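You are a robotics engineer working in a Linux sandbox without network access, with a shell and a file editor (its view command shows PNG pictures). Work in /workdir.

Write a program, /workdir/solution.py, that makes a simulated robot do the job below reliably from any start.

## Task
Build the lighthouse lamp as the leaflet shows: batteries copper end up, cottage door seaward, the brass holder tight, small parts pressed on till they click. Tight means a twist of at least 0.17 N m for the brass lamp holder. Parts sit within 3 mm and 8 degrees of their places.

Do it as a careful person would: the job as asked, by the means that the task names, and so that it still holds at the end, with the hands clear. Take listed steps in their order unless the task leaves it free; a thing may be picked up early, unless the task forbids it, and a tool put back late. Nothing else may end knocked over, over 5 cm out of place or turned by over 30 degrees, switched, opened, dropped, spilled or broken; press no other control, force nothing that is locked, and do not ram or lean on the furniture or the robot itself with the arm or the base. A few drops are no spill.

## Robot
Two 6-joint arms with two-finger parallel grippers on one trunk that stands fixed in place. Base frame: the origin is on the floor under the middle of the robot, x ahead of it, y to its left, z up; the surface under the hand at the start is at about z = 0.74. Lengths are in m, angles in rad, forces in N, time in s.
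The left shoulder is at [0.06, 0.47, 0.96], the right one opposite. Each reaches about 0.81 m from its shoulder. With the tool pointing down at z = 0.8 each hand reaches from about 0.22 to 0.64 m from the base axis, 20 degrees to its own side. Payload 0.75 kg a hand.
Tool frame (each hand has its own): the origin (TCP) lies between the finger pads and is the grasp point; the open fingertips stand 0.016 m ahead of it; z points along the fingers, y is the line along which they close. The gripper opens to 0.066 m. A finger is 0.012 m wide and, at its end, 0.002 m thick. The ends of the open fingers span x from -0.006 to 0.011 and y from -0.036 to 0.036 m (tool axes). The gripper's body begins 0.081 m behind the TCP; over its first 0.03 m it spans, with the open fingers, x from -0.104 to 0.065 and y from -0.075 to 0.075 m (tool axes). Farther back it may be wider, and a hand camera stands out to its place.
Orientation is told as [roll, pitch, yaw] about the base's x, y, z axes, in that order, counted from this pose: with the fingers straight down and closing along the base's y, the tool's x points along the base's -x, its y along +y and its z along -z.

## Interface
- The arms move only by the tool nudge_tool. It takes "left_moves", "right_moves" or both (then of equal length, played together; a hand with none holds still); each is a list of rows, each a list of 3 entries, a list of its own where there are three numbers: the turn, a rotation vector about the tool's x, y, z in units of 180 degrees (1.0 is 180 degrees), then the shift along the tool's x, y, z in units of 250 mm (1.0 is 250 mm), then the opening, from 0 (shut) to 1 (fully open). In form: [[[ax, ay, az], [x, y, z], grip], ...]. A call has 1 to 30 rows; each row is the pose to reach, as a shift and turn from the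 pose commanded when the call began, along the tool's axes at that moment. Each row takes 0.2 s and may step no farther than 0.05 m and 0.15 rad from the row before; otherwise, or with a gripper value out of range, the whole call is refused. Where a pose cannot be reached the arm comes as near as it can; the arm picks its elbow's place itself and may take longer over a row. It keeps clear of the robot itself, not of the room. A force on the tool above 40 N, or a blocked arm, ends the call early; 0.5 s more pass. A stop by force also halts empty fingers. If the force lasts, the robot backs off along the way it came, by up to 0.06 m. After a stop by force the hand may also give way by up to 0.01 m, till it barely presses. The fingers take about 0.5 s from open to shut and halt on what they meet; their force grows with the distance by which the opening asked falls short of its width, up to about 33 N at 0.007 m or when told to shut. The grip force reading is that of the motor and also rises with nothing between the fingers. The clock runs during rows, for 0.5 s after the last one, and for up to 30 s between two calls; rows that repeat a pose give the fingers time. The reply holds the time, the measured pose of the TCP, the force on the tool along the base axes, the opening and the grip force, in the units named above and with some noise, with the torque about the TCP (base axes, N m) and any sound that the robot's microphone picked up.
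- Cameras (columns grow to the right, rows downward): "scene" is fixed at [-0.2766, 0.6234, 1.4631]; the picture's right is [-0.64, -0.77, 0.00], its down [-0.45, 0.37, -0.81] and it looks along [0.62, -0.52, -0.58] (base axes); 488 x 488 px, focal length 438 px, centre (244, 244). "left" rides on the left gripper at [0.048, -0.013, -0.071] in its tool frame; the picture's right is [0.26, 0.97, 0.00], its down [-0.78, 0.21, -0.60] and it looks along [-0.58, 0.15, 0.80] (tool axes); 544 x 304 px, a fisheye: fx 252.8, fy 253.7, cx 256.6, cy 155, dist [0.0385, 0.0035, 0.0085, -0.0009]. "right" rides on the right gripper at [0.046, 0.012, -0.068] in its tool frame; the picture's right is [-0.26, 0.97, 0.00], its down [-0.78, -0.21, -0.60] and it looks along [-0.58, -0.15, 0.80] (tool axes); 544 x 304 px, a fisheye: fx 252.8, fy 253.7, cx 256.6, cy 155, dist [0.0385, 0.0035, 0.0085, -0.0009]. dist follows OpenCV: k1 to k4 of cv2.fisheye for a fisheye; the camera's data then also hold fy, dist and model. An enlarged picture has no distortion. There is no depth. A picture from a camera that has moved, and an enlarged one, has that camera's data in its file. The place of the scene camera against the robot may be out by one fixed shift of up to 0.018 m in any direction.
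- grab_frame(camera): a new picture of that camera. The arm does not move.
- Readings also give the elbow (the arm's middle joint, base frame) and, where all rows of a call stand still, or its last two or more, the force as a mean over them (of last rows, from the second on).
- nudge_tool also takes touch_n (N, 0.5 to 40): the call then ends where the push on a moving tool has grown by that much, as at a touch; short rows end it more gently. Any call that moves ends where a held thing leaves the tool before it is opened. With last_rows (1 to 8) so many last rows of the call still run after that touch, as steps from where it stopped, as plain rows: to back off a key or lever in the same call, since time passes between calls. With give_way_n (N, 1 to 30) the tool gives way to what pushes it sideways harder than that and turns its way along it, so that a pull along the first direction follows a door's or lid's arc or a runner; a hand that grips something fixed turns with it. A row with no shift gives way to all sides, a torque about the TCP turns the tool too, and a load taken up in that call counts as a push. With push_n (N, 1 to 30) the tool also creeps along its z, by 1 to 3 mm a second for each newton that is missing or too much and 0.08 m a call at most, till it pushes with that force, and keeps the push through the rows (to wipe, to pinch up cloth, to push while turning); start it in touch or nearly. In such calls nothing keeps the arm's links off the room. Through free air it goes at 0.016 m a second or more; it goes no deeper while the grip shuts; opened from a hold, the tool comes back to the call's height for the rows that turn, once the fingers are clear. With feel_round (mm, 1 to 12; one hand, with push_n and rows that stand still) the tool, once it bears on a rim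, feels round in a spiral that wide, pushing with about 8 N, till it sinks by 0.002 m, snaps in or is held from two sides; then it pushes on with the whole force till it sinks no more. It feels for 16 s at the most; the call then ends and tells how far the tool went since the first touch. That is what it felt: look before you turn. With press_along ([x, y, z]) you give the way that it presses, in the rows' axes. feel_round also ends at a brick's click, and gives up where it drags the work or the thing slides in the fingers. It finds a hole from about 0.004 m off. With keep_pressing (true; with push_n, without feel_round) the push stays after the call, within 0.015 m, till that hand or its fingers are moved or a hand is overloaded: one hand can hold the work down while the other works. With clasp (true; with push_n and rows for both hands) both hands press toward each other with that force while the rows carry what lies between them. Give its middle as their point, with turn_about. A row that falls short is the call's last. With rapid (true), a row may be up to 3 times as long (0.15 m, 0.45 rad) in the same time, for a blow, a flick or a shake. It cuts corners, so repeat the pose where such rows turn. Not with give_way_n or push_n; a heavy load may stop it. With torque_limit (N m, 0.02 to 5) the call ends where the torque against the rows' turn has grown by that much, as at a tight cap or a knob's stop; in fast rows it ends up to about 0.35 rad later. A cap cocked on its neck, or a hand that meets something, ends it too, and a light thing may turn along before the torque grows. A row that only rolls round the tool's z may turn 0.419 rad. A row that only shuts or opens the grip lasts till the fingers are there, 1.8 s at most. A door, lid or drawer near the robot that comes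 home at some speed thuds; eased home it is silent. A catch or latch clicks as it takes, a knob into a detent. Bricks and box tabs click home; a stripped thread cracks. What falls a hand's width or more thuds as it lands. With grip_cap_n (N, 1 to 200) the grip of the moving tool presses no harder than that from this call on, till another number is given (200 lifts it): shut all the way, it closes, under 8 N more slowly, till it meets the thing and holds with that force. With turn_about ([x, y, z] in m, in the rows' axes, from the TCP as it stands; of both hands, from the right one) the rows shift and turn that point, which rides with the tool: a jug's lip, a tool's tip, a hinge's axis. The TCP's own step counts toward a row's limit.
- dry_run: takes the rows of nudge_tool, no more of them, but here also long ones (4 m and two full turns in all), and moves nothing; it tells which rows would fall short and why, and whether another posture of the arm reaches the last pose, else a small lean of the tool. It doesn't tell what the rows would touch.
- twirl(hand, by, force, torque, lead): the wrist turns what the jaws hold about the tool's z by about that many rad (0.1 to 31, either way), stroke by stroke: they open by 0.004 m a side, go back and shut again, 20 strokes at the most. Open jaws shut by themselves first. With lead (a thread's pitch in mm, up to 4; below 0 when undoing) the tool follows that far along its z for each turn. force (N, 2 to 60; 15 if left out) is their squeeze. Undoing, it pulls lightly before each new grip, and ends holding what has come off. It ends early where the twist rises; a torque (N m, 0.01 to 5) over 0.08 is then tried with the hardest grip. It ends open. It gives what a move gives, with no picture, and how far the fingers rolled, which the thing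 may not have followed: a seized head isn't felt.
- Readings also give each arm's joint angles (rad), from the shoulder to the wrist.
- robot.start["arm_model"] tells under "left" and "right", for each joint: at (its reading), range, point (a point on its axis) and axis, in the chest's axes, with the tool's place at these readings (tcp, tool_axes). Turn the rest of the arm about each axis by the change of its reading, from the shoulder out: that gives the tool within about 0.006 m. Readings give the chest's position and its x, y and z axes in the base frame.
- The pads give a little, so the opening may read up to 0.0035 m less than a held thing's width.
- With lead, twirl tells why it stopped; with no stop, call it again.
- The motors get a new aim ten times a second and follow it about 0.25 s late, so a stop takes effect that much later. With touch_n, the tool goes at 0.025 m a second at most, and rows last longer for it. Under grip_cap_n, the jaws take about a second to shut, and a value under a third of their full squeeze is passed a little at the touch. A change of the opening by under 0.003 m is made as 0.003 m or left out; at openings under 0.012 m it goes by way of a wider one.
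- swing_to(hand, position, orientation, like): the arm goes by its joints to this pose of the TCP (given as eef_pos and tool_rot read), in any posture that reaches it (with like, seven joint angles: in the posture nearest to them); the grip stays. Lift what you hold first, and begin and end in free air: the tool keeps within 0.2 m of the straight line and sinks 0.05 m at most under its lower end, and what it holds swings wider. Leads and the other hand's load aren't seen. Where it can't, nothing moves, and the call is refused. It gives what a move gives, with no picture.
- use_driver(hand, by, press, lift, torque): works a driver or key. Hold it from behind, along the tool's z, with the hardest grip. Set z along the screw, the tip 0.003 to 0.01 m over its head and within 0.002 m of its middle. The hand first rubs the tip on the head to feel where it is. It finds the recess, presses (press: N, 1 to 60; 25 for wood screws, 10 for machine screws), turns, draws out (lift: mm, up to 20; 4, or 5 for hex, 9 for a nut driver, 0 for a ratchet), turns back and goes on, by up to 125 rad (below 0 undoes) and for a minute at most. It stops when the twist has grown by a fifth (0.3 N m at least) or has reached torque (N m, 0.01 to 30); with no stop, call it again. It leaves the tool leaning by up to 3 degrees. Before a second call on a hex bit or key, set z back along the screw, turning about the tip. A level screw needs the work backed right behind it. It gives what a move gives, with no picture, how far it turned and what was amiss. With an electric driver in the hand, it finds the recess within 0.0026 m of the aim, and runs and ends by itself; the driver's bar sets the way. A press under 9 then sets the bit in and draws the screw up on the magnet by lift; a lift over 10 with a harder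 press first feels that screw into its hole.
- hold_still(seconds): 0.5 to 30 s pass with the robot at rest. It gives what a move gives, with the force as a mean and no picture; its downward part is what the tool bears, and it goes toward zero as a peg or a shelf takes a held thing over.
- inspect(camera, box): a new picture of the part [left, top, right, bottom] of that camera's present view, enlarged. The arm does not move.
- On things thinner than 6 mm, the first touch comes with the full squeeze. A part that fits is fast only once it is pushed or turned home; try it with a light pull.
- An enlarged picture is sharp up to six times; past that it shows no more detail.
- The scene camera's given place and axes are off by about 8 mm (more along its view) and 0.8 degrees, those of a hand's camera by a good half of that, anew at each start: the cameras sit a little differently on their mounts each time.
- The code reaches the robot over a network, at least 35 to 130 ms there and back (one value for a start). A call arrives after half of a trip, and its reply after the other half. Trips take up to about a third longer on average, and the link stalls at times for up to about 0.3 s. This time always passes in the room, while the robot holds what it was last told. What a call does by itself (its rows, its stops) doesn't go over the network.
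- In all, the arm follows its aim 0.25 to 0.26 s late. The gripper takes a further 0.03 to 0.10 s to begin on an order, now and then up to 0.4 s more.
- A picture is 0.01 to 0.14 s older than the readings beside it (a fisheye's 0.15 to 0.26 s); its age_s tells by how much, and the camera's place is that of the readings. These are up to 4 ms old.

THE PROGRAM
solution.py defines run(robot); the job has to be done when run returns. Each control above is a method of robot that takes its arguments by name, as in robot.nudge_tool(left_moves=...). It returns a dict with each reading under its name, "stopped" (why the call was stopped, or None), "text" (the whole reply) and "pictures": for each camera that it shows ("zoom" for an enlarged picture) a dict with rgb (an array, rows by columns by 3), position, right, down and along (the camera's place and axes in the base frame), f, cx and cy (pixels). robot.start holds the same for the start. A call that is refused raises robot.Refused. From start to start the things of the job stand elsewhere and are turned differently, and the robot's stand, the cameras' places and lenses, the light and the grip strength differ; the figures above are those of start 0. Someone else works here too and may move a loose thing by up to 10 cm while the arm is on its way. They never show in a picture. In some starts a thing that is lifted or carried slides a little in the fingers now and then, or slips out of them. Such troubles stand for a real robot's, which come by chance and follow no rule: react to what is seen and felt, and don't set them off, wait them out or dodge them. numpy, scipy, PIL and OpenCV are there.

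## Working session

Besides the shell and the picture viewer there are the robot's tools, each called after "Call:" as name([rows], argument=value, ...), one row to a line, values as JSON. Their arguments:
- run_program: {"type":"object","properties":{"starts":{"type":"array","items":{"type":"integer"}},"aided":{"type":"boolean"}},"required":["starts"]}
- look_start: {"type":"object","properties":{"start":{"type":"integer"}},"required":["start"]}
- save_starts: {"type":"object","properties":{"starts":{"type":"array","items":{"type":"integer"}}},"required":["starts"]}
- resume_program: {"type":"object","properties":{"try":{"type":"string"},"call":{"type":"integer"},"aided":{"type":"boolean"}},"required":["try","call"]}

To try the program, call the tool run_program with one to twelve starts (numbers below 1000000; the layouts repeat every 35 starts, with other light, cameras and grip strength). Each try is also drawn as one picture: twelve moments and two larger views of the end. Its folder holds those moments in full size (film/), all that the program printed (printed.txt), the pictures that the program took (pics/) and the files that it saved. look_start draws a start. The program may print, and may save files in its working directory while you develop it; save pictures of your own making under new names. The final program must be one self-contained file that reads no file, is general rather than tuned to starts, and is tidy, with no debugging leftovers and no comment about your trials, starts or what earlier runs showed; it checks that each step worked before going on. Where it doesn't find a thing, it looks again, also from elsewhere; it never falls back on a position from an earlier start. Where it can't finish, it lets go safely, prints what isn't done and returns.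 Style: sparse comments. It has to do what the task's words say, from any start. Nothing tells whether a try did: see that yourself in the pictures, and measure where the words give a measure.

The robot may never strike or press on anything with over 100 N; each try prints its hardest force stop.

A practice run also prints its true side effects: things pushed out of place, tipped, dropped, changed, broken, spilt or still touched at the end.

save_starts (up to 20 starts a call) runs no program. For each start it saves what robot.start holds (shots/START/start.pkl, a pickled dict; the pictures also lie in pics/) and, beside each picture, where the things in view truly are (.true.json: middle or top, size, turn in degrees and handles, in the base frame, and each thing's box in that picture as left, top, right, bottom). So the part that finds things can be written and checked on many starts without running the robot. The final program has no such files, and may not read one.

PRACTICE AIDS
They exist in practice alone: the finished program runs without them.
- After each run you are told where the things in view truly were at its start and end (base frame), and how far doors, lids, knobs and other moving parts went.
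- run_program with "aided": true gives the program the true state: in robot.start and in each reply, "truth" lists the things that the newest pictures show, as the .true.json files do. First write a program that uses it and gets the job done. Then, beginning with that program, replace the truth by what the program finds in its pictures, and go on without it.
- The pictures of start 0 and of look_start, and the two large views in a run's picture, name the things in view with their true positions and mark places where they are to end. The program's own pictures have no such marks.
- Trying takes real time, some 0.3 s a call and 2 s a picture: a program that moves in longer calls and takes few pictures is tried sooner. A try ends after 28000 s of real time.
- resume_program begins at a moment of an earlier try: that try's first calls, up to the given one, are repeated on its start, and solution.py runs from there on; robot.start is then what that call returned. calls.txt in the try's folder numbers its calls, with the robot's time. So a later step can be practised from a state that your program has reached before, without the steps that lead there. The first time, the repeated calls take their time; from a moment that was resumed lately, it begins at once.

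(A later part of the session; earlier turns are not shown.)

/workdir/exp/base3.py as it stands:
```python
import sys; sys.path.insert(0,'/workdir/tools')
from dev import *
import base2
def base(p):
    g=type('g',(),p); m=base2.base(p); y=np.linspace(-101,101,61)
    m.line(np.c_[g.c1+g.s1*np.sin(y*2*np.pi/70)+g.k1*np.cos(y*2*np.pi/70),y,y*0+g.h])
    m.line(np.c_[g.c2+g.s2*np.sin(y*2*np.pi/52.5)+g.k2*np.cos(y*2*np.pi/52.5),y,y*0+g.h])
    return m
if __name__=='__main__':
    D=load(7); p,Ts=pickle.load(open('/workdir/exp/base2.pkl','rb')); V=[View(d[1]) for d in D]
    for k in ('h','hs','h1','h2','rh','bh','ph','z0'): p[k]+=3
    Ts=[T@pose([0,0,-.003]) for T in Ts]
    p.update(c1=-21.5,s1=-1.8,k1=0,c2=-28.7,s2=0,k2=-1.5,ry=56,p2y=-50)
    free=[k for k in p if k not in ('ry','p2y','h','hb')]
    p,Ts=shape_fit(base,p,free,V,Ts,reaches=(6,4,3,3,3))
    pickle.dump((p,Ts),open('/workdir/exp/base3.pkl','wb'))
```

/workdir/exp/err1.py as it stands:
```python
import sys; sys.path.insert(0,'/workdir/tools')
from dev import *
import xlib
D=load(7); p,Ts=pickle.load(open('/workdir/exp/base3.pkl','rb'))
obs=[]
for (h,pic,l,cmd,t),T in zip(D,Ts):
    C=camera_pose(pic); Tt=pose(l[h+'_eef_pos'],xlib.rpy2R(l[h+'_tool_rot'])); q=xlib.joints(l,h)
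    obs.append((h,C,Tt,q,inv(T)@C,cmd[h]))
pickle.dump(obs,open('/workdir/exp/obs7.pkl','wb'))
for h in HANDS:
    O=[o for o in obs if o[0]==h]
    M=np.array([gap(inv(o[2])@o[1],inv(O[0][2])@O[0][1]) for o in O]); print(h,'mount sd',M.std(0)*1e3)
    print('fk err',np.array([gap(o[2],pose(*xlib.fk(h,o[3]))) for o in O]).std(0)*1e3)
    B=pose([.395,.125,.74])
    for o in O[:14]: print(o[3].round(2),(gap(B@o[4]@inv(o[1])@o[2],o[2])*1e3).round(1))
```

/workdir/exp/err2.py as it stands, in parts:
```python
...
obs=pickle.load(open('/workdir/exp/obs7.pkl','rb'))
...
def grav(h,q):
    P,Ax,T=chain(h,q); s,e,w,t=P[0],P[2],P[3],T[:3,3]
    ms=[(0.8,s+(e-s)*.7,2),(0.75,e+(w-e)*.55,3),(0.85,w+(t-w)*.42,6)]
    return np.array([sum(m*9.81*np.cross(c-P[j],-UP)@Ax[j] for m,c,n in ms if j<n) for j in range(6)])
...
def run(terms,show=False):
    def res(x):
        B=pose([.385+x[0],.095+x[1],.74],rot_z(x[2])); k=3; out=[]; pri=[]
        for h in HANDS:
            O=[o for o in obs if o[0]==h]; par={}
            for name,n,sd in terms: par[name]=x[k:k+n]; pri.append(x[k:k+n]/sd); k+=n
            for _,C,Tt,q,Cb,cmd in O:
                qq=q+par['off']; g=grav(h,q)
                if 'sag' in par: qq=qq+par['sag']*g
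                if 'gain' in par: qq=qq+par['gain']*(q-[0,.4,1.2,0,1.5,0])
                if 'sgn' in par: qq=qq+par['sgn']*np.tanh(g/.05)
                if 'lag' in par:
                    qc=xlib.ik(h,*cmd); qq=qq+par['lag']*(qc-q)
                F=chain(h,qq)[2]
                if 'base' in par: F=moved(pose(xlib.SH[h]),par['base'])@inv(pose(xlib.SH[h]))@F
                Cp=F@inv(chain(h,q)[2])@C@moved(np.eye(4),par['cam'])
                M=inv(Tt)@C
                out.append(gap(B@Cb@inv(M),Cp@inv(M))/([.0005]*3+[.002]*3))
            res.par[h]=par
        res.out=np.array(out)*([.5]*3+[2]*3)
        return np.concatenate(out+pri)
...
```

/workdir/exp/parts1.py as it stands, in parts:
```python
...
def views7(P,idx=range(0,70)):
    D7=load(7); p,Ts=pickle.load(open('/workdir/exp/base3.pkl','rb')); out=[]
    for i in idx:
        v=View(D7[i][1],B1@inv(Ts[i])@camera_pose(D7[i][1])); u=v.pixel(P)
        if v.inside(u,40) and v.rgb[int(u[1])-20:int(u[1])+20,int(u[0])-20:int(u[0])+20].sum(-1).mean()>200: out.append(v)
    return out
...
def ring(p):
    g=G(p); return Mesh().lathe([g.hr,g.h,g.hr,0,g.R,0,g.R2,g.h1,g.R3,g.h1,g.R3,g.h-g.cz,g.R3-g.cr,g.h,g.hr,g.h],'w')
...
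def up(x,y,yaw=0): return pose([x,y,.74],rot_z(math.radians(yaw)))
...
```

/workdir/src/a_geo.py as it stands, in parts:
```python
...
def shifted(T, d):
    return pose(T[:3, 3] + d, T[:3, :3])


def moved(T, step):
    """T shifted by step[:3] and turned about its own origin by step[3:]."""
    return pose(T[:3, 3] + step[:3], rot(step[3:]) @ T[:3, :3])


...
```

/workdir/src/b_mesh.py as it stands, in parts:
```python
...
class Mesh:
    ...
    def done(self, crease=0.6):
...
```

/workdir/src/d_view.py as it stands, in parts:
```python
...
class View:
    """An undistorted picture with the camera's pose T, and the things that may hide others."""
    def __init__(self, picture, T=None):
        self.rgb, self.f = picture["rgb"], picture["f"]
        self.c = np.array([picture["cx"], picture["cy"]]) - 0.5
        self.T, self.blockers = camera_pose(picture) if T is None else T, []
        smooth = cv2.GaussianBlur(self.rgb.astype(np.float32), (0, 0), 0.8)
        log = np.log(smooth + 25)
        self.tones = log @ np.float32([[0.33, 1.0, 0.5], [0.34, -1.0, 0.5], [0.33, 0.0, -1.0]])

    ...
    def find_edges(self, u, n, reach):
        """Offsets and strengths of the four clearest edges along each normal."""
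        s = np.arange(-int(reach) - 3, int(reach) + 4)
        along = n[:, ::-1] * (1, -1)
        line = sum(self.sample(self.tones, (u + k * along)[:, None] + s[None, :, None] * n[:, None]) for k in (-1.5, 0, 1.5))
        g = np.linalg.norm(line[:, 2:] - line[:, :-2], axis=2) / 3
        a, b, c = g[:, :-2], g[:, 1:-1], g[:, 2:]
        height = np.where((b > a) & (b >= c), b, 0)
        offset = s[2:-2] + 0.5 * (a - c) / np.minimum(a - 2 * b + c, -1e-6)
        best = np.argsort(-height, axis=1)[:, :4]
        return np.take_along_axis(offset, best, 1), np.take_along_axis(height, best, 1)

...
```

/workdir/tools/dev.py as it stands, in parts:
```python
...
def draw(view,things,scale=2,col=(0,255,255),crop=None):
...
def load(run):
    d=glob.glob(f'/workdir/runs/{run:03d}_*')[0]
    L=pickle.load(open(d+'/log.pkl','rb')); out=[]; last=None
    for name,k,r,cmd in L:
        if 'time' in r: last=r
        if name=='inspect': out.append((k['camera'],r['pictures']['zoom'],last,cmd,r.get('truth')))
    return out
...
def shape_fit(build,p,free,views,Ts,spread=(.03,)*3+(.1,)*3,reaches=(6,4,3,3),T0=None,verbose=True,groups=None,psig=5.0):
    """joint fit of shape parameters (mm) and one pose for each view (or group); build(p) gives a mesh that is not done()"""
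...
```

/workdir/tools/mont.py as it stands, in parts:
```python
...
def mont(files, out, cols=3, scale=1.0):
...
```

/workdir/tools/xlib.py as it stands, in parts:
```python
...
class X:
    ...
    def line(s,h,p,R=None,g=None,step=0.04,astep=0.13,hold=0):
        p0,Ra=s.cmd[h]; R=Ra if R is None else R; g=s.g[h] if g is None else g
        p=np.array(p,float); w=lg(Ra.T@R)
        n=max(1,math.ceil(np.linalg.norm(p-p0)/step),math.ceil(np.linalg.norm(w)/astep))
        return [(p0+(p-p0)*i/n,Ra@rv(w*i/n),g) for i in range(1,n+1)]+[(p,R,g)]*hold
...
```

View /workdir/v/a.png

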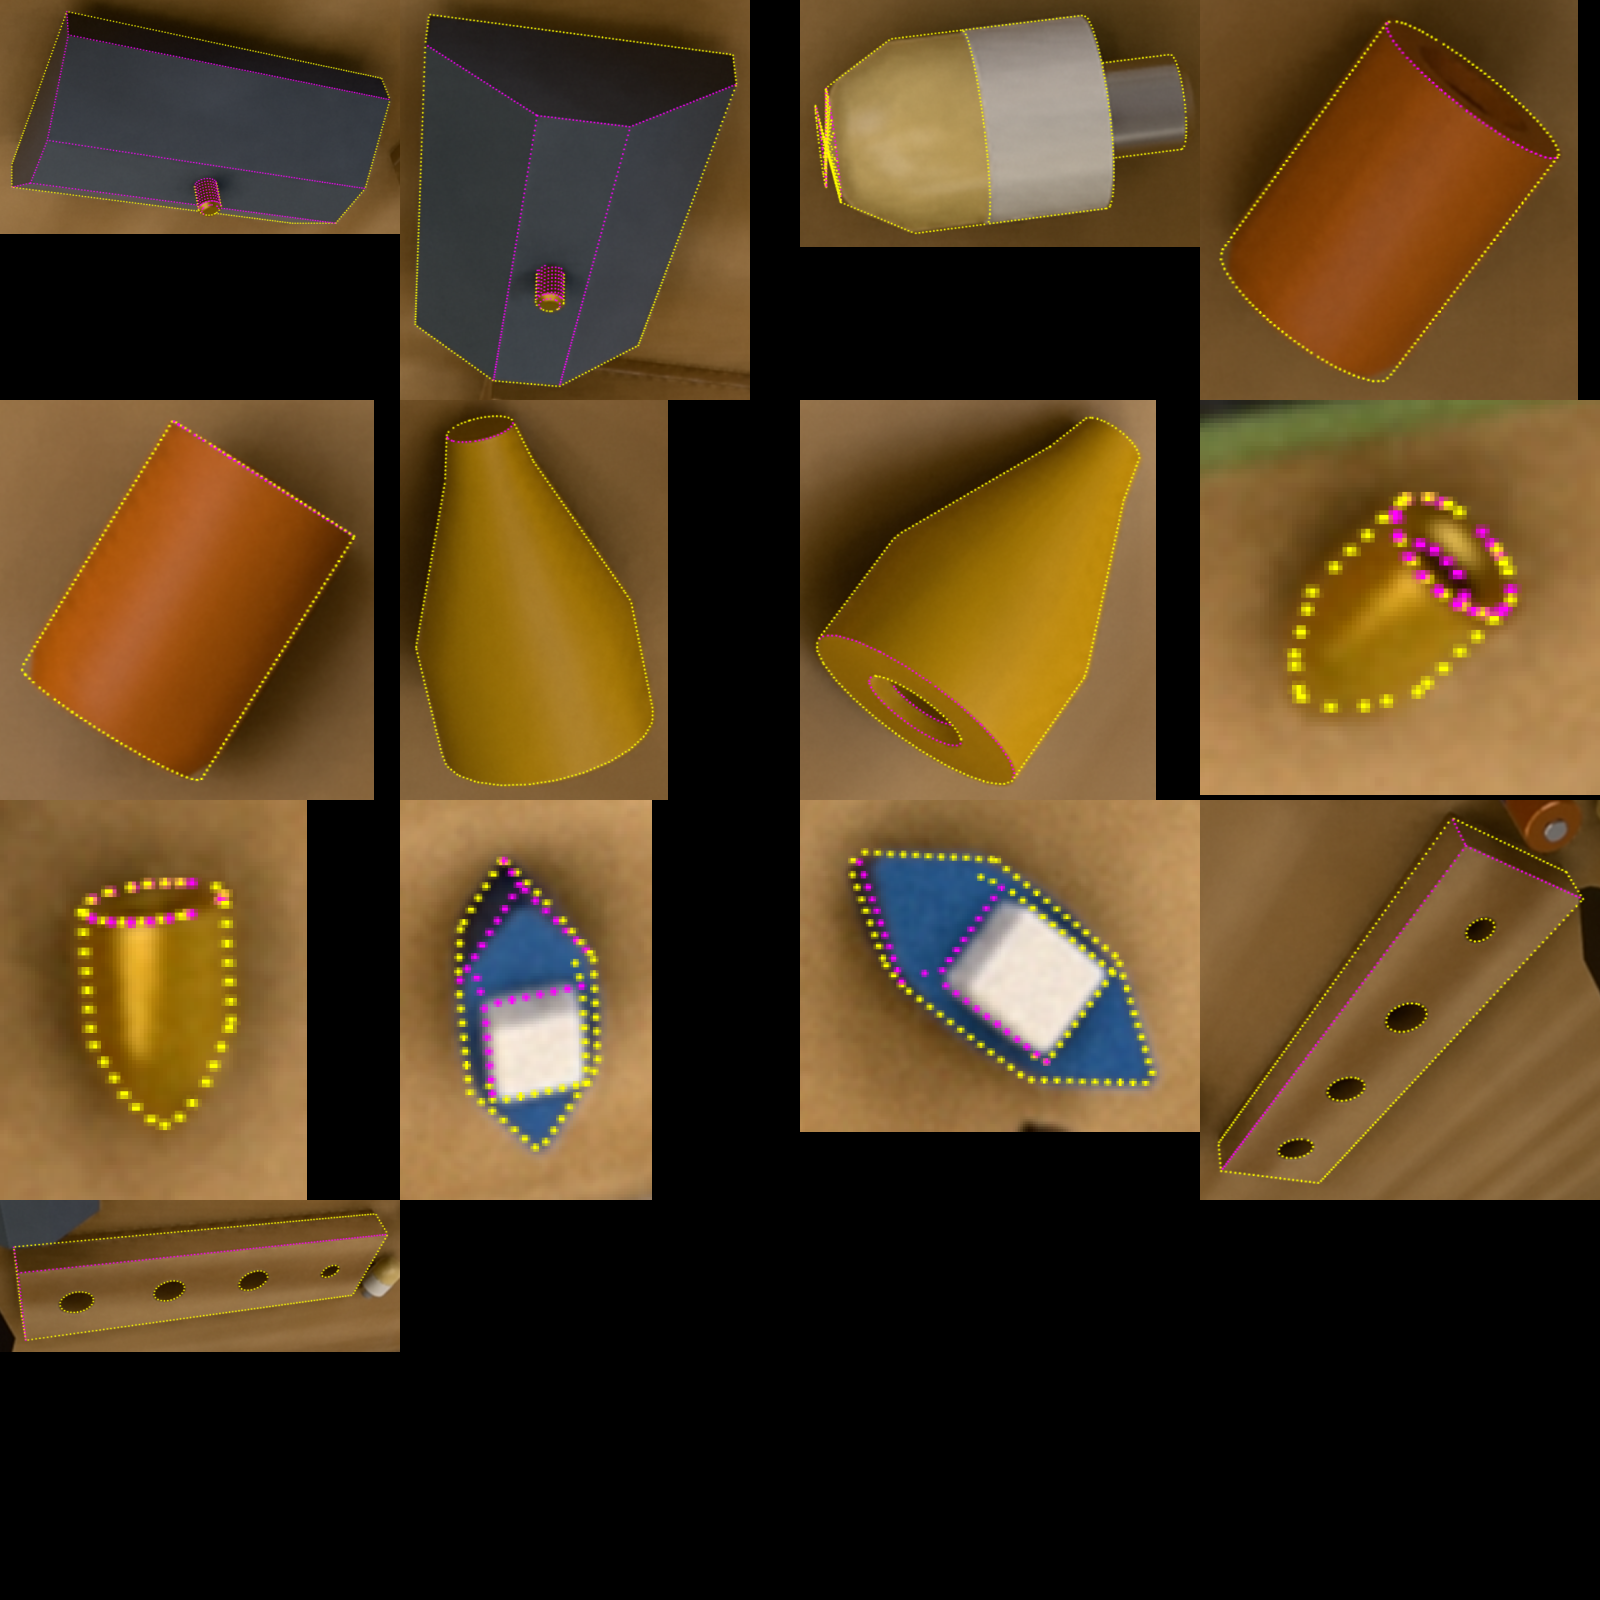

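```bash
cd /workdir/exp; cat > parts3.py <<'E'
from parts2 import *
def grp(name,build,p,fix,P,T,rs=(8,6,4,3,3)):
    V=views7(np.array(P)); m=build(p); m.done(getattr(m,'crease',.6))
    V=[v for v in V if Fit(v,m,T,[.003]*3+[.05]*3,(16,8,4,3)).score>.6]
    print(name,len(V),end=' '); p,Ts=shape_fit(build,p,[k for k in p if k not in fix],V,[T]*len(V),spread=[.01]*3+[.1]*3,reaches=rs,groups=[0]*len(V),psig=2); print('   ',gap(Ts[0],T)*1e3)
grp('holder',holder,dict(r0=7,z0=7,R=11.2,h=22,hr=4,c=.8),['h'],[.517,.239,.751],up(.517,.239))
grp('ring59',ring,dict(R=29,R2=27,h1=22,R3=22.5,h=28,cz=2,cr=2,hr=7.8),[],[.583,.261,.754],up(.583,.261))
grp('battery',battery,dict(R=7.,z1=33,z2=48.5,r=2.4,h=50),[],[.481,-.005,.765],up(.481,-.005))
grp('ring47',ring,dict(R=23,R2=21,h1=22,R3=16.5,h=28,cz=2,cr=2,hr=7.8),[],[.327,.309,.754],up(.327,.309))
grp('boat',boat,dict(a0=22,c0=9,b0=7,a=30,c=11,b=10,z1=13,ca=9,cb=6.5,h=21,cx=0),[],[.58,.125,.75],up(.58,.125,-2))
E
python3 parts3.py
```

```text
holder 47 rms 0.552 r0=8.09 z0=4.13 R=11.15 hr=3.70 c=0.03
    [  6.5589  -0.7365  -4.0632  38.3641 -91.188   62.3788]
ring59 33 rms 0.616 R=29.31 R2=26.44 h1=24.21 R3=21.79 h=26.94 cz=1.60(±1.2) cr=-2.12 hr=6.89
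    [  4.0686  -2.8619  -2.7228 -20.4249  31.092   -6.2536]
battery 24 rms 0.507 R=6.20 z1=32.51 z2=47.94 r=3.07 h=48.18
    [  2.6482  -0.1305  -1.9498   3.2941   5.6442 -43.9294]
ring47 0 rms nan R=23.00(±2.0) R2=21.00(±2.0) h1=22.00(±2.0) R3=16.50(±2.0) h=28.00(±2.0) cz=2.00(±2.0) cr=2.00(±2.0) hr=7.80(±2.0)
numpy/_core/fromnumeric.py:3860: RuntimeWarning: Mean of empty slice.
  return _methods._mean(a, axis=axis, dtype=dtype,
numpy/_core/_methods.py:144: RuntimeWarning: invalid value encountered in scalar divide
  ret = ret.dtype.type(ret / rcount)
Traceback (most recent call last):
  File "/workdir/exp/parts3.py", line 9, in <module>
    grp('ring47',ring,dict(R=23,R2=21,h1=22,R3=16.5,h=28,cz=2,cr=2,hr=7.8),[],[.327,.309,.754],up(.327,.309))
    ~~~^^^^^^^^^^^^^^^^^^^^^^^^^^^^^^^^^^^^^^^^^^^^^^^^^^^^^^^^^^^^^^^^^^^^^^^^^^^^^^^^^^^^^^^^^^^^^^^^^^^^^^
  File "/workdir/exp/parts3.py", line 5, in grp
    print(name,len(V),end=' '); p,Ts=shape_fit(build,p,[k for k in p if k not in fix],V,[T]*len(V),spread=[.01]*3+[.1]*3,reaches=rs,groups=[0]*len(V),psig=2); print('   ',gap(Ts[0],T)*1e3)
                                                                                                                                                                               ~~^^^
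IndexError: list index out of range
```

```bash
cd /workdir/exp; cat > parts3.py <<'E'
from parts2 import *
def grp(name,build,p,fix,P,T,rs=(8,6,4,3,3,3)):
    V=views7(np.array(P)); m=build(p); m.done(getattr(m,'crease',.6)); T1=shifted(T,[.005,0,-.005])
    F=[Fit(v,m,T1,[.003]*3+[.02,.02,.1],(16,12,8,4,3)) for v in V]; ok=[f.score>.6 for f in F]; V=[v for v,k in zip(V,ok) if k]
    T1=moved(T,np.median([gap(f.T,T) for f,k in zip(F,ok) if k],0))
    print(name,len(V),end=' '); p,Ts=shape_fit(build,p,[k for k in p if k not in fix],V,[T1]*len(V),spread=[.01]*3+[.001,.001,.1],reaches=rs,groups=[0]*len(V),psig=2); print('   ',gap(Ts[0],T)*1e3)
grp('holder',holder,dict(r0=7,z0=7,R=11.2,h=22,hr=4,c=.8),['h'],[.517,.239,.751],up(.517,.239))
grp('ring59',ring,dict(R=29,R2=27,h1=22,R3=22.5,h=28,cz=2,cr=2,hr=7.8),[],[.583,.261,.754],up(.583,.261))
grp('battery',battery,dict(R=7.,z1=33,z2=48.5,r=2.4,h=50),[],[.481,-.005,.765],up(.481,-.005))
grp('boat',boat,dict(a0=22,c0=9,b0=7,a=30,c=11,b=10,z1=13,ca=9,cb=6.5,h=21,cx=0),[],[.58,.125,.75],up(.576,.125,-2))
E
python3 parts3.py
```

```text
holder 47 rms 0.576 r0=7.35 z0=4.94 R=11.22 hr=3.75 c=0.08
    [ 5.2586 -1.341  -4.348   1.1189 -6.2653 54.6863]
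ring59 33 rms 0.611 R=29.54 R2=25.81 h1=23.97 R3=21.48 h=26.41 cz=3.14(±0.2) cr=-1.41 hr=6.60
    [ 4.5585 -2.4896 -1.9084  3.9713 -6.3226 55.79  ]
battery 24 rms 0.506 R=6.19 z1=32.83 z2=48.34 r=3.06 h=48.59
    [  2.7329  -0.34    -2.1771  -4.5873   2.148  -40.1749]
boat 48 rms 0.589 a0=22.58(±0.2) c0=8.97(±0.2) b0=7.48 a=32.58 c=12.84 b=10.54 z1=14.82 ca=11.91 cb=7.24 h=20.83(±0.2) cx=-2.14
    [  5.896    0.2152  -3.8028  -6.0123 -33.3079  -6.3706]
```

```bash
cd /workdir/exp; cat > chk.py <<'E'
from parts2 import *
m=ring(dict(R=29,R2=27,h1=22,R3=22.5,h=28,cz=2,cr=2,hr=7.8)).done()
V=views7(np.array([.583,.261,.754])); T=shifted(up(.583,.261),[.005,-.001,-.005]); I=[]
for v in V[:36:3]:
    f=Fit(v,m,T,[.004]*3+[.02,.02,.1],(16,12,8,4,3)); print(round(f.score,2),(gap(f.T,up(.583,.261))*1e3).round(1),v.T[:3,3].round(2),round(v.f))
    im=draw(v,[(m,f.T)],3,crop=20); s=300/max(im.shape[:2]); I.append(cv2.resize(im,None,fx=s,fy=s,interpolation=cv2.INTER_AREA))
mont(I,'/workdir/v/a.png',6)
E
python3 chk.py
```

```text
0.77 [  3.1  -3.9   0.3   7.2  -0.5 -12. ] [0.4  0.1  1.08] 520
0.82 [  1.6  -3.5  -0.1   1.8 -14.9 -20.3] [0.21 0.13 1.01] 505
0.84 [  2.6  -3.6   0.6   7.9 -15.3 -23.1] [0.3  0.09 1.06] 512
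0.88 [  2.5  -3.5   0.4   6.8 -15.8 -35.6] [0.26 0.08 1.06] 530
0.77 [ 0.4 -3.8  1.2 10.5 -8.8 -4.6] [0.25 0.11 1.01] 454
0.85 [ 2.5 -4.3 -0.5  4.5 -7.4 23.9] [0.33 0.06 1.05] 476
0.82 [  2.4  -3.1   0.4   5.7 -11.6 -32.5] [0.28 0.15 1.02] 455
0.85 [ 4.  -2.6 -2.  13.1 -8.9 15.2] [ 0.22 -0.    0.98] 516
0.87 [ 3.5 -3.8 -1.2 10.5 -3.9 11. ] [ 0.33 -0.01  1.06] 551
0.87 [ 3.4 -3.8 -1.4 12.5 -3.9 29. ] [ 0.33 -0.02  1.04] 515
0.89 [ 3.8 -3.6 -1.6 12.7 -6.5  7.7] [ 0.31 -0.06  1.  ] 524
0.5 [  5.7  -1.3  -3.4   2.9 -11.8   7.8] [ 0.3  -0.07  0.99] 508
```

View /workdir/v/a.png

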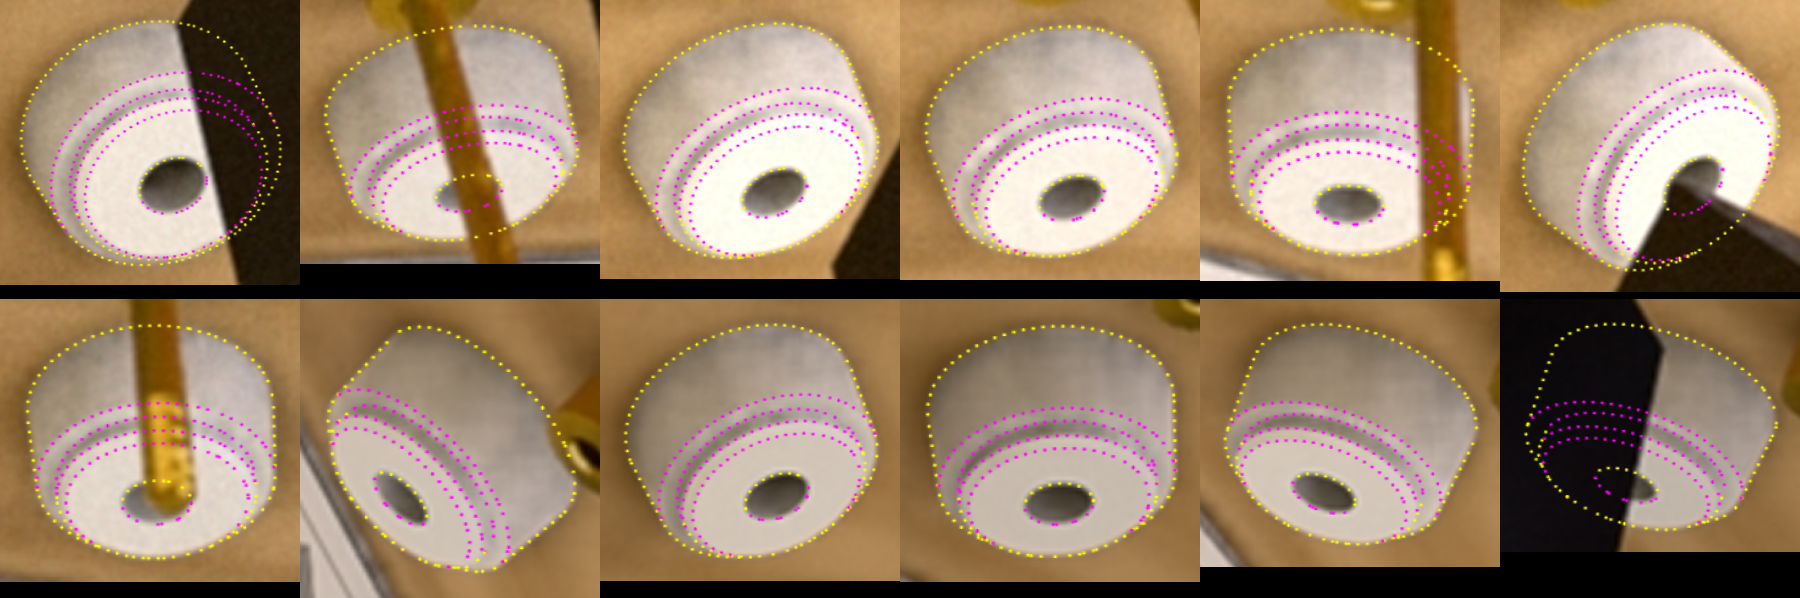

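```bash
cd /workdir; python3 - <<'E'
s=open('src/d_view.py').read()
s=s.replace("""        log = np.log(smooth + 25)
        self.tones = log @ np.float32""","""        self.tones = smooth @ np.float32""")
s=s.replace("""        height = np.where((b > a) & (b >= c), b, 0)
""","""        height = np.where((b > a) & (b >= c), b, 0) / (line[:, 2:-2, 0] / 3 + 25)
""")
open('src/d_view.py','w').write(s)
E
cd exp; python3 - <<'E'
import sys; sys.path.insert(0,'/workdir/tools')
from dev import *
import base3
D=load(7); p,Ts=pickle.load(open('/workdir/exp/base3.pkl','rb')); V=[View(d[1]) for d in D]
free=[k for k in p if k not in ('ry','p2y','h','hb')]
p,Ts=shape_fit(base3.base,p,free,V,Ts,reaches=(3,3,3,3))
pickle.dump((p,Ts),open('/workdir/exp/base3.pkl','wb'))
for k in (0.99,0.995,1.005,1.01):
    V=[View({**d[1],'f':d[1]['f']*k}) for d in D[::2]]
    print(k,end=' '); shape_fit(base3.base,p,free,V,Ts[::2],reaches=(8,5,3,3))
E
python3 err1.py | head -2; python3 - <<'E'
import sys; sys.path.insert(0,'/workdir/exp')
from err2 import *
run([('off',6,.05),('cam',6,.006)])
E
python3 parts3.py
```

```text
rms 0.316 a=67.37 b=104.45 hs=15.46 rx=17.93 r1=34.63 h1=22.97 r2=24.08 h2=27.82 rr=2.80 rh=156.41 bx=24.17 by=-45.96 ba=20.44 bb=34.40 bh=34.06 pitch=22.01 hr=7.57 p1x=-45.91 p1y=12.09 p2x=-42.94 pr=2.63 ph=24.80 z0=-1.33 c1=-21.51 s1=-2.05 k1=0.01 c2=-28.53 s2=-0.52 k2=-1.56
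0.99 rms 0.322 a=67.39 b=104.46 hs=15.53 rx=17.87 r1=34.64 h1=22.96 r2=24.09 h2=27.79 rr=2.80 rh=155.96 bx=24.14 by=-45.97 ba=20.48 bb=34.43 bh=33.94 pitch=22.03 hr=7.58 p1x=-45.95 p1y=12.08 p2x=-42.98 pr=2.63 ph=24.67 z0=-1.26 c1=-21.59 s1=-2.05 k1=0.01 c2=-28.60 s2=-0.52 k2=-1.56
0.995 rms 0.313 a=67.39 b=104.46 hs=15.46 rx=17.89 r1=34.64 h1=22.98 r2=24.09 h2=27.81 rr=2.80 rh=156.19 bx=24.16 by=-45.96 ba=20.47 bb=34.42 bh=33.98 pitch=22.02 hr=7.58 p1x=-45.93 p1y=12.10 p2x=-42.97 pr=2.63 ph=24.68 z0=-1.30 c1=-21.56 s1=-2.05 k1=0.01 c2=-28.57 s2=-0.52 k2=-1.56
1.005 rms 0.316 a=67.38 b=104.46 hs=15.32 rx=17.93 r1=34.63 h1=22.99 r2=24.09 h2=27.82 rr=2.81 rh=156.60 bx=24.18 by=-45.95 ba=20.44 bb=34.39 bh=34.04 pitch=22.01 hr=7.57 p1x=-45.90 p1y=12.11 p2x=-42.95 pr=2.63 ph=24.73 z0=-1.40 c1=-21.49 s1=-2.05 k1=0.01 c2=-28.51 s2=-0.52 k2=-1.56
1.01 rms 0.326 a=67.37 b=104.44 hs=15.26 rx=17.95 r1=34.62 h1=23.00 r2=24.09 h2=27.83 rr=2.81 rh=156.58 bx=24.20 by=-45.93 ba=20.43 bb=34.38 bh=34.07 pitch=22.00 hr=7.57 p1x=-45.88 p1y=12.13 p2x=-42.93 pr=2.62 ph=24.76 z0=-1.43 c1=-21.46 s1=-2.05 k1=0.01 c2=-28.48 s2=-0.52 k2=-1.56
left mount sd [0.5251 0.516  0.1857 0.965  1.3361 0.7011]
fk err [0.2833 0.2457 0.356  1.0681 1.0322 0.954 ]
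['off', 'cam'] base [ 0.0288  0.0544 -0.0079] rms L [0.43 0.35 0.53 1.28 1.92 1.85] R [0.67 0.55 1.34 2.2  3.61 2.73]
   left off [-31.5   4.3  -1.4  78.5 -31.3  -3.7]
   left cam [-3.3  1.8  6.  -3.   1.5  1.1]
   right off [-21.8  12.   -4.1  26.4  22.3  34.9]
   right cam [ 3.5 -6.4  4.  -1.4 -4.4 -3.4]
holder 47 rms 0.43 r0=8.41 z0=9.25 R=11.73 hr=4.19 c=0.13
    [  4.9409  -1.2811  -4.0238  15.3889  -6.2509 -69.6117]
ring59 33 rms 0.561 R=29.30 R2=25.71 h1=23.87 R3=20.73 h=26.36 cz=2.86 cr=-1.96 hr=6.73
    [ 4.9186 -2.2272 -2.6157  3.5889 -3.0024 53.6229]
battery 25 rms 0.407 R=6.61 z1=32.77 z2=48.22 r=2.54 h=49.12
    [ 2.9698 -0.5483 -2.6838 -2.2824  0.8162 14.1899]
boat 48 rms 0.559 a0=23.26(±0.2) c0=9.68(±0.2) b0=7.30 a=33.06 c=13.05 b=10.57 z1=15.90 ca=11.61 cb=7.02 h=21.48 cx=-2.53
    [  6.2772  -0.0629  -4.7785 -17.2151 -19.3775  -5.8169]
```

```bash
cd /workdir/exp; sed -i 's/B=pose(\[.385+x\[0\],.095+x\[1\],.74\]/B=pose([.385+x[0],.095+x[1],.7438]/' err2.py; python3 - <<'E'
import sys; sys.path.insert(0,'/workdir/exp')
from err2 import *
o=('off',6,.05); c=('cam',6,.006)
run([o,c]); out=run([o,c,('sag',6,.01)])
for i in range(45,70): print(out[i].round(1),obs[i][3].round(2),np.sign(obs[i][3]-obs[i-1][3]).astype(int),grav('right',obs[i][3])[1:5].round(2))
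E
```

```text
['off', 'cam'] base [ 0.0276  0.0538 -0.0092] rms L [0.42 0.26 0.47 1.27 1.92 0.89] R [0.62 0.53 1.31 2.66 3.48 2.23]
   left off [-33.8   1.8  -5.1  78.5 -25.3  -4.3]
   left cam [-3.4  2.7  4.6 -3.   1.4  1.2]
   right off [-20.    8.3  -5.1  25.5  26.8  37.8]
   right cam [ 3.6 -5.5  2.7 -1.1 -4.3 -3.2]
['off', 'cam', 'sag'] base [ 0.0277  0.0542 -0.0089] rms L [0.41 0.25 0.46 1.19 1.83 0.8 ] R [0.63 0.57 1.29 2.17 3.1  2.42]
   left off [-33.2   1.2 -10.5  78.5 -25.   -4. ]
   left cam [-3.3  2.5  4.8 -3.   1.2  1.2]
   left sag [ 0.  -0.   1.7  5.1 -1.3  0. ]
   right off [-20.   22.5   6.4  26.   28.   37.7]
   right cam [ 3.5 -4.8  1.7 -1.8 -4.1 -3. ]
   right sag [  0.   -1.2  -3.7 -10.4 -11.    0. ]
[-0.1 -1.1 -1.7 -0.9 -2.5 -0.4] [ 1.31  0.58  1.07 -0.25  1.24  1.49] [ 1  1 -1 -1 -1  1] [8.44 3.87 0.16 0.16]
[ 0.1  0.   0.2  3.8 -3.2  1.2] [1.01 0.69 0.82 0.11 1.46 0.43] [-1  1 -1  1  1 -1] [ 8.85  3.83 -0.07  0.12]
[ 0.1 -0.5 -2.5 -3.  -2.1 -5.1] [ 1.41  0.62  1.15 -0.64  1.21 -0.06] [ 1 -1  1 -1 -1 -1] [8.5  3.78 0.38 0.06]
[-0.   0.7  0.2  0.4 -1.9  1.4] [ 1.03  0.82  0.52 -0.03  1.57 -0.72] [-1  1 -1  1  1 -1] [9.29 3.78 0.02 0.16]
[-0.3  0.1  1.2  5.6 -2.1  0.2] [0.86 0.54 1.08 0.28 1.24 0.61] [-1 -1  1  1 -1  1] [ 8.26  3.91 -0.18  0.19]
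[-0.4  0.2  0.9  0.6 -5.7  0.1] [0.89 0.87 0.61 0.3  1.43 1.71] [ 1  1 -1  1  1  1] [ 9.53  3.86 -0.21  0.16]
[-0.1 -0.5  0.9 -1.8 -2.3 -4.9] [ 1.09  0.32  1.54 -0.14  0.83  0.05] [ 1 -1  1 -1 -1 -1] [7.06 3.86 0.07 0.3 ]
[-0.1 -0.4 -0.1 -2.2 -1.3 -4.3] [ 1.15  0.42  1.35 -0.25  0.96 -0.68] [ 1  1 -1 -1  1 -1] [7.67 3.94 0.14 0.27]
[-0.3 -0.4 -1.9 -0.2 -3.5  2.8] [ 1.3   0.87  0.55 -0.21  1.63  1.18] [ 1  1 -1  1  1  1] [9.4  3.74 0.14 0.07]
[ 0.2  0.6  1.4 -0.1  1.7  2.6] [0.96 0.74 0.63 0.13 1.51 0.21] [-1 -1  1  1 -1 -1] [ 9.04  3.82 -0.09  0.18]
[ 0.3 -0.4 -2.4 -4.3 -0.1 -3.3] [ 1.45  0.78  0.86 -0.65  1.39  0.23] [ 1  1  1 -1 -1  1] [9.18 3.8  0.42 0.05]
[-0.1 -0.1  0.  -2.  -1.3 -2.5] [ 1.18  0.69  0.94 -0.08  1.35  0.71] [-1 -1  1  1 -1  1] [8.85 3.83 0.05 0.12]
[ 0.5  0.4  1.6  0.8 -0.5  1.1] [0.93 0.69 0.81 0.17 1.46 0.1 ] [-1  1 -1  1  1 -1] [ 8.87  3.83 -0.12  0.13]
[-0.9  0.9 -0.1 -0.9 -4.1  1.8] [1.05 0.8  0.55 0.12 1.5  1.57] [ 1  1 -1 -1  1  1] [ 9.28  3.83 -0.08  0.2 ]
[ 0.1  0.8  1.3 -0.7  2.   1.5] [ 1.01  0.73  0.71  0.03  1.47 -0.09] [-1 -1  1 -1 -1 -1] [ 9.04  3.84 -0.02  0.16]
[-1.   0.1 -0.2  0.9 -4.5 -1.1] [1.06 0.6  1.03 0.03 1.18 1.64] [ 1 -1  1  1 -1  1] [ 8.56  3.94 -0.02  0.23]
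[ 0.5  0.6  0.8 -0.1 -0.5  1.1] [ 1.02  0.86  0.57  0.04  1.52 -0.24] [-1  1 -1  1  1 -1] [ 9.45  3.81 -0.03  0.14]
[-0.  -0.9 -0.4  1.4 -3.2 -1.3] [1.14 0.48 1.26 0.03 1.09 1.06] [ 1 -1  1 -1 -1  1] [ 7.95  3.87 -0.02  0.21]
[ 2.3  1.3  2.9 -4.5 10.7  0.7] [0.97 0.86 0.53 0.2  1.53 0.71] [-1  1 -1  1  1 -1] [ 9.44  3.81 -0.14  0.15]
[ 0.4  0.1  0.1  0.2  0.  -4.2] [ 1.1   0.57  1.12 -0.2   1.27 -0.43] [ 1 -1  1 -1 -1 -1] [8.31 3.83 0.13 0.13]
[-0.4 -0.4 -0.5  0.5 -2.4  2.2] [1.08 0.7  0.79 0.02 1.38 0.39] [-1  1 -1  1  1  1] [ 8.94  3.89 -0.01  0.19]
[ 0.3  0.4  0.1  0.  -1.  -1.8] [ 1.05  0.69  0.92 -0.1   1.3  -0.88] [-1 -1  1 -1 -1 -1] [8.9  3.87 0.07 0.16]
[-0.2  0.3 -0.5 -1.1 -0.8 -0.5] [ 1.11  0.64  0.95 -0.1   1.24 -0.35] [ 1 -1  1  1 -1  1] [8.74 3.93 0.06 0.22]
[ 0.4 -0.1  0.5 -2.  -1.2 -4.2] [ 1.11  0.44  1.38 -0.11  0.98 -0.51] [ 0 -1  1 -1 -1 -1] [7.67 3.84 0.06 0.23]
[-1.1 -0.2 -2.  -2.5 -5.3 -0.2] [ 1.23  0.68  0.85 -0.08  1.26  1.77] [ 1  1 -1  1  1  1] [8.94 3.95 0.05 0.24]
```

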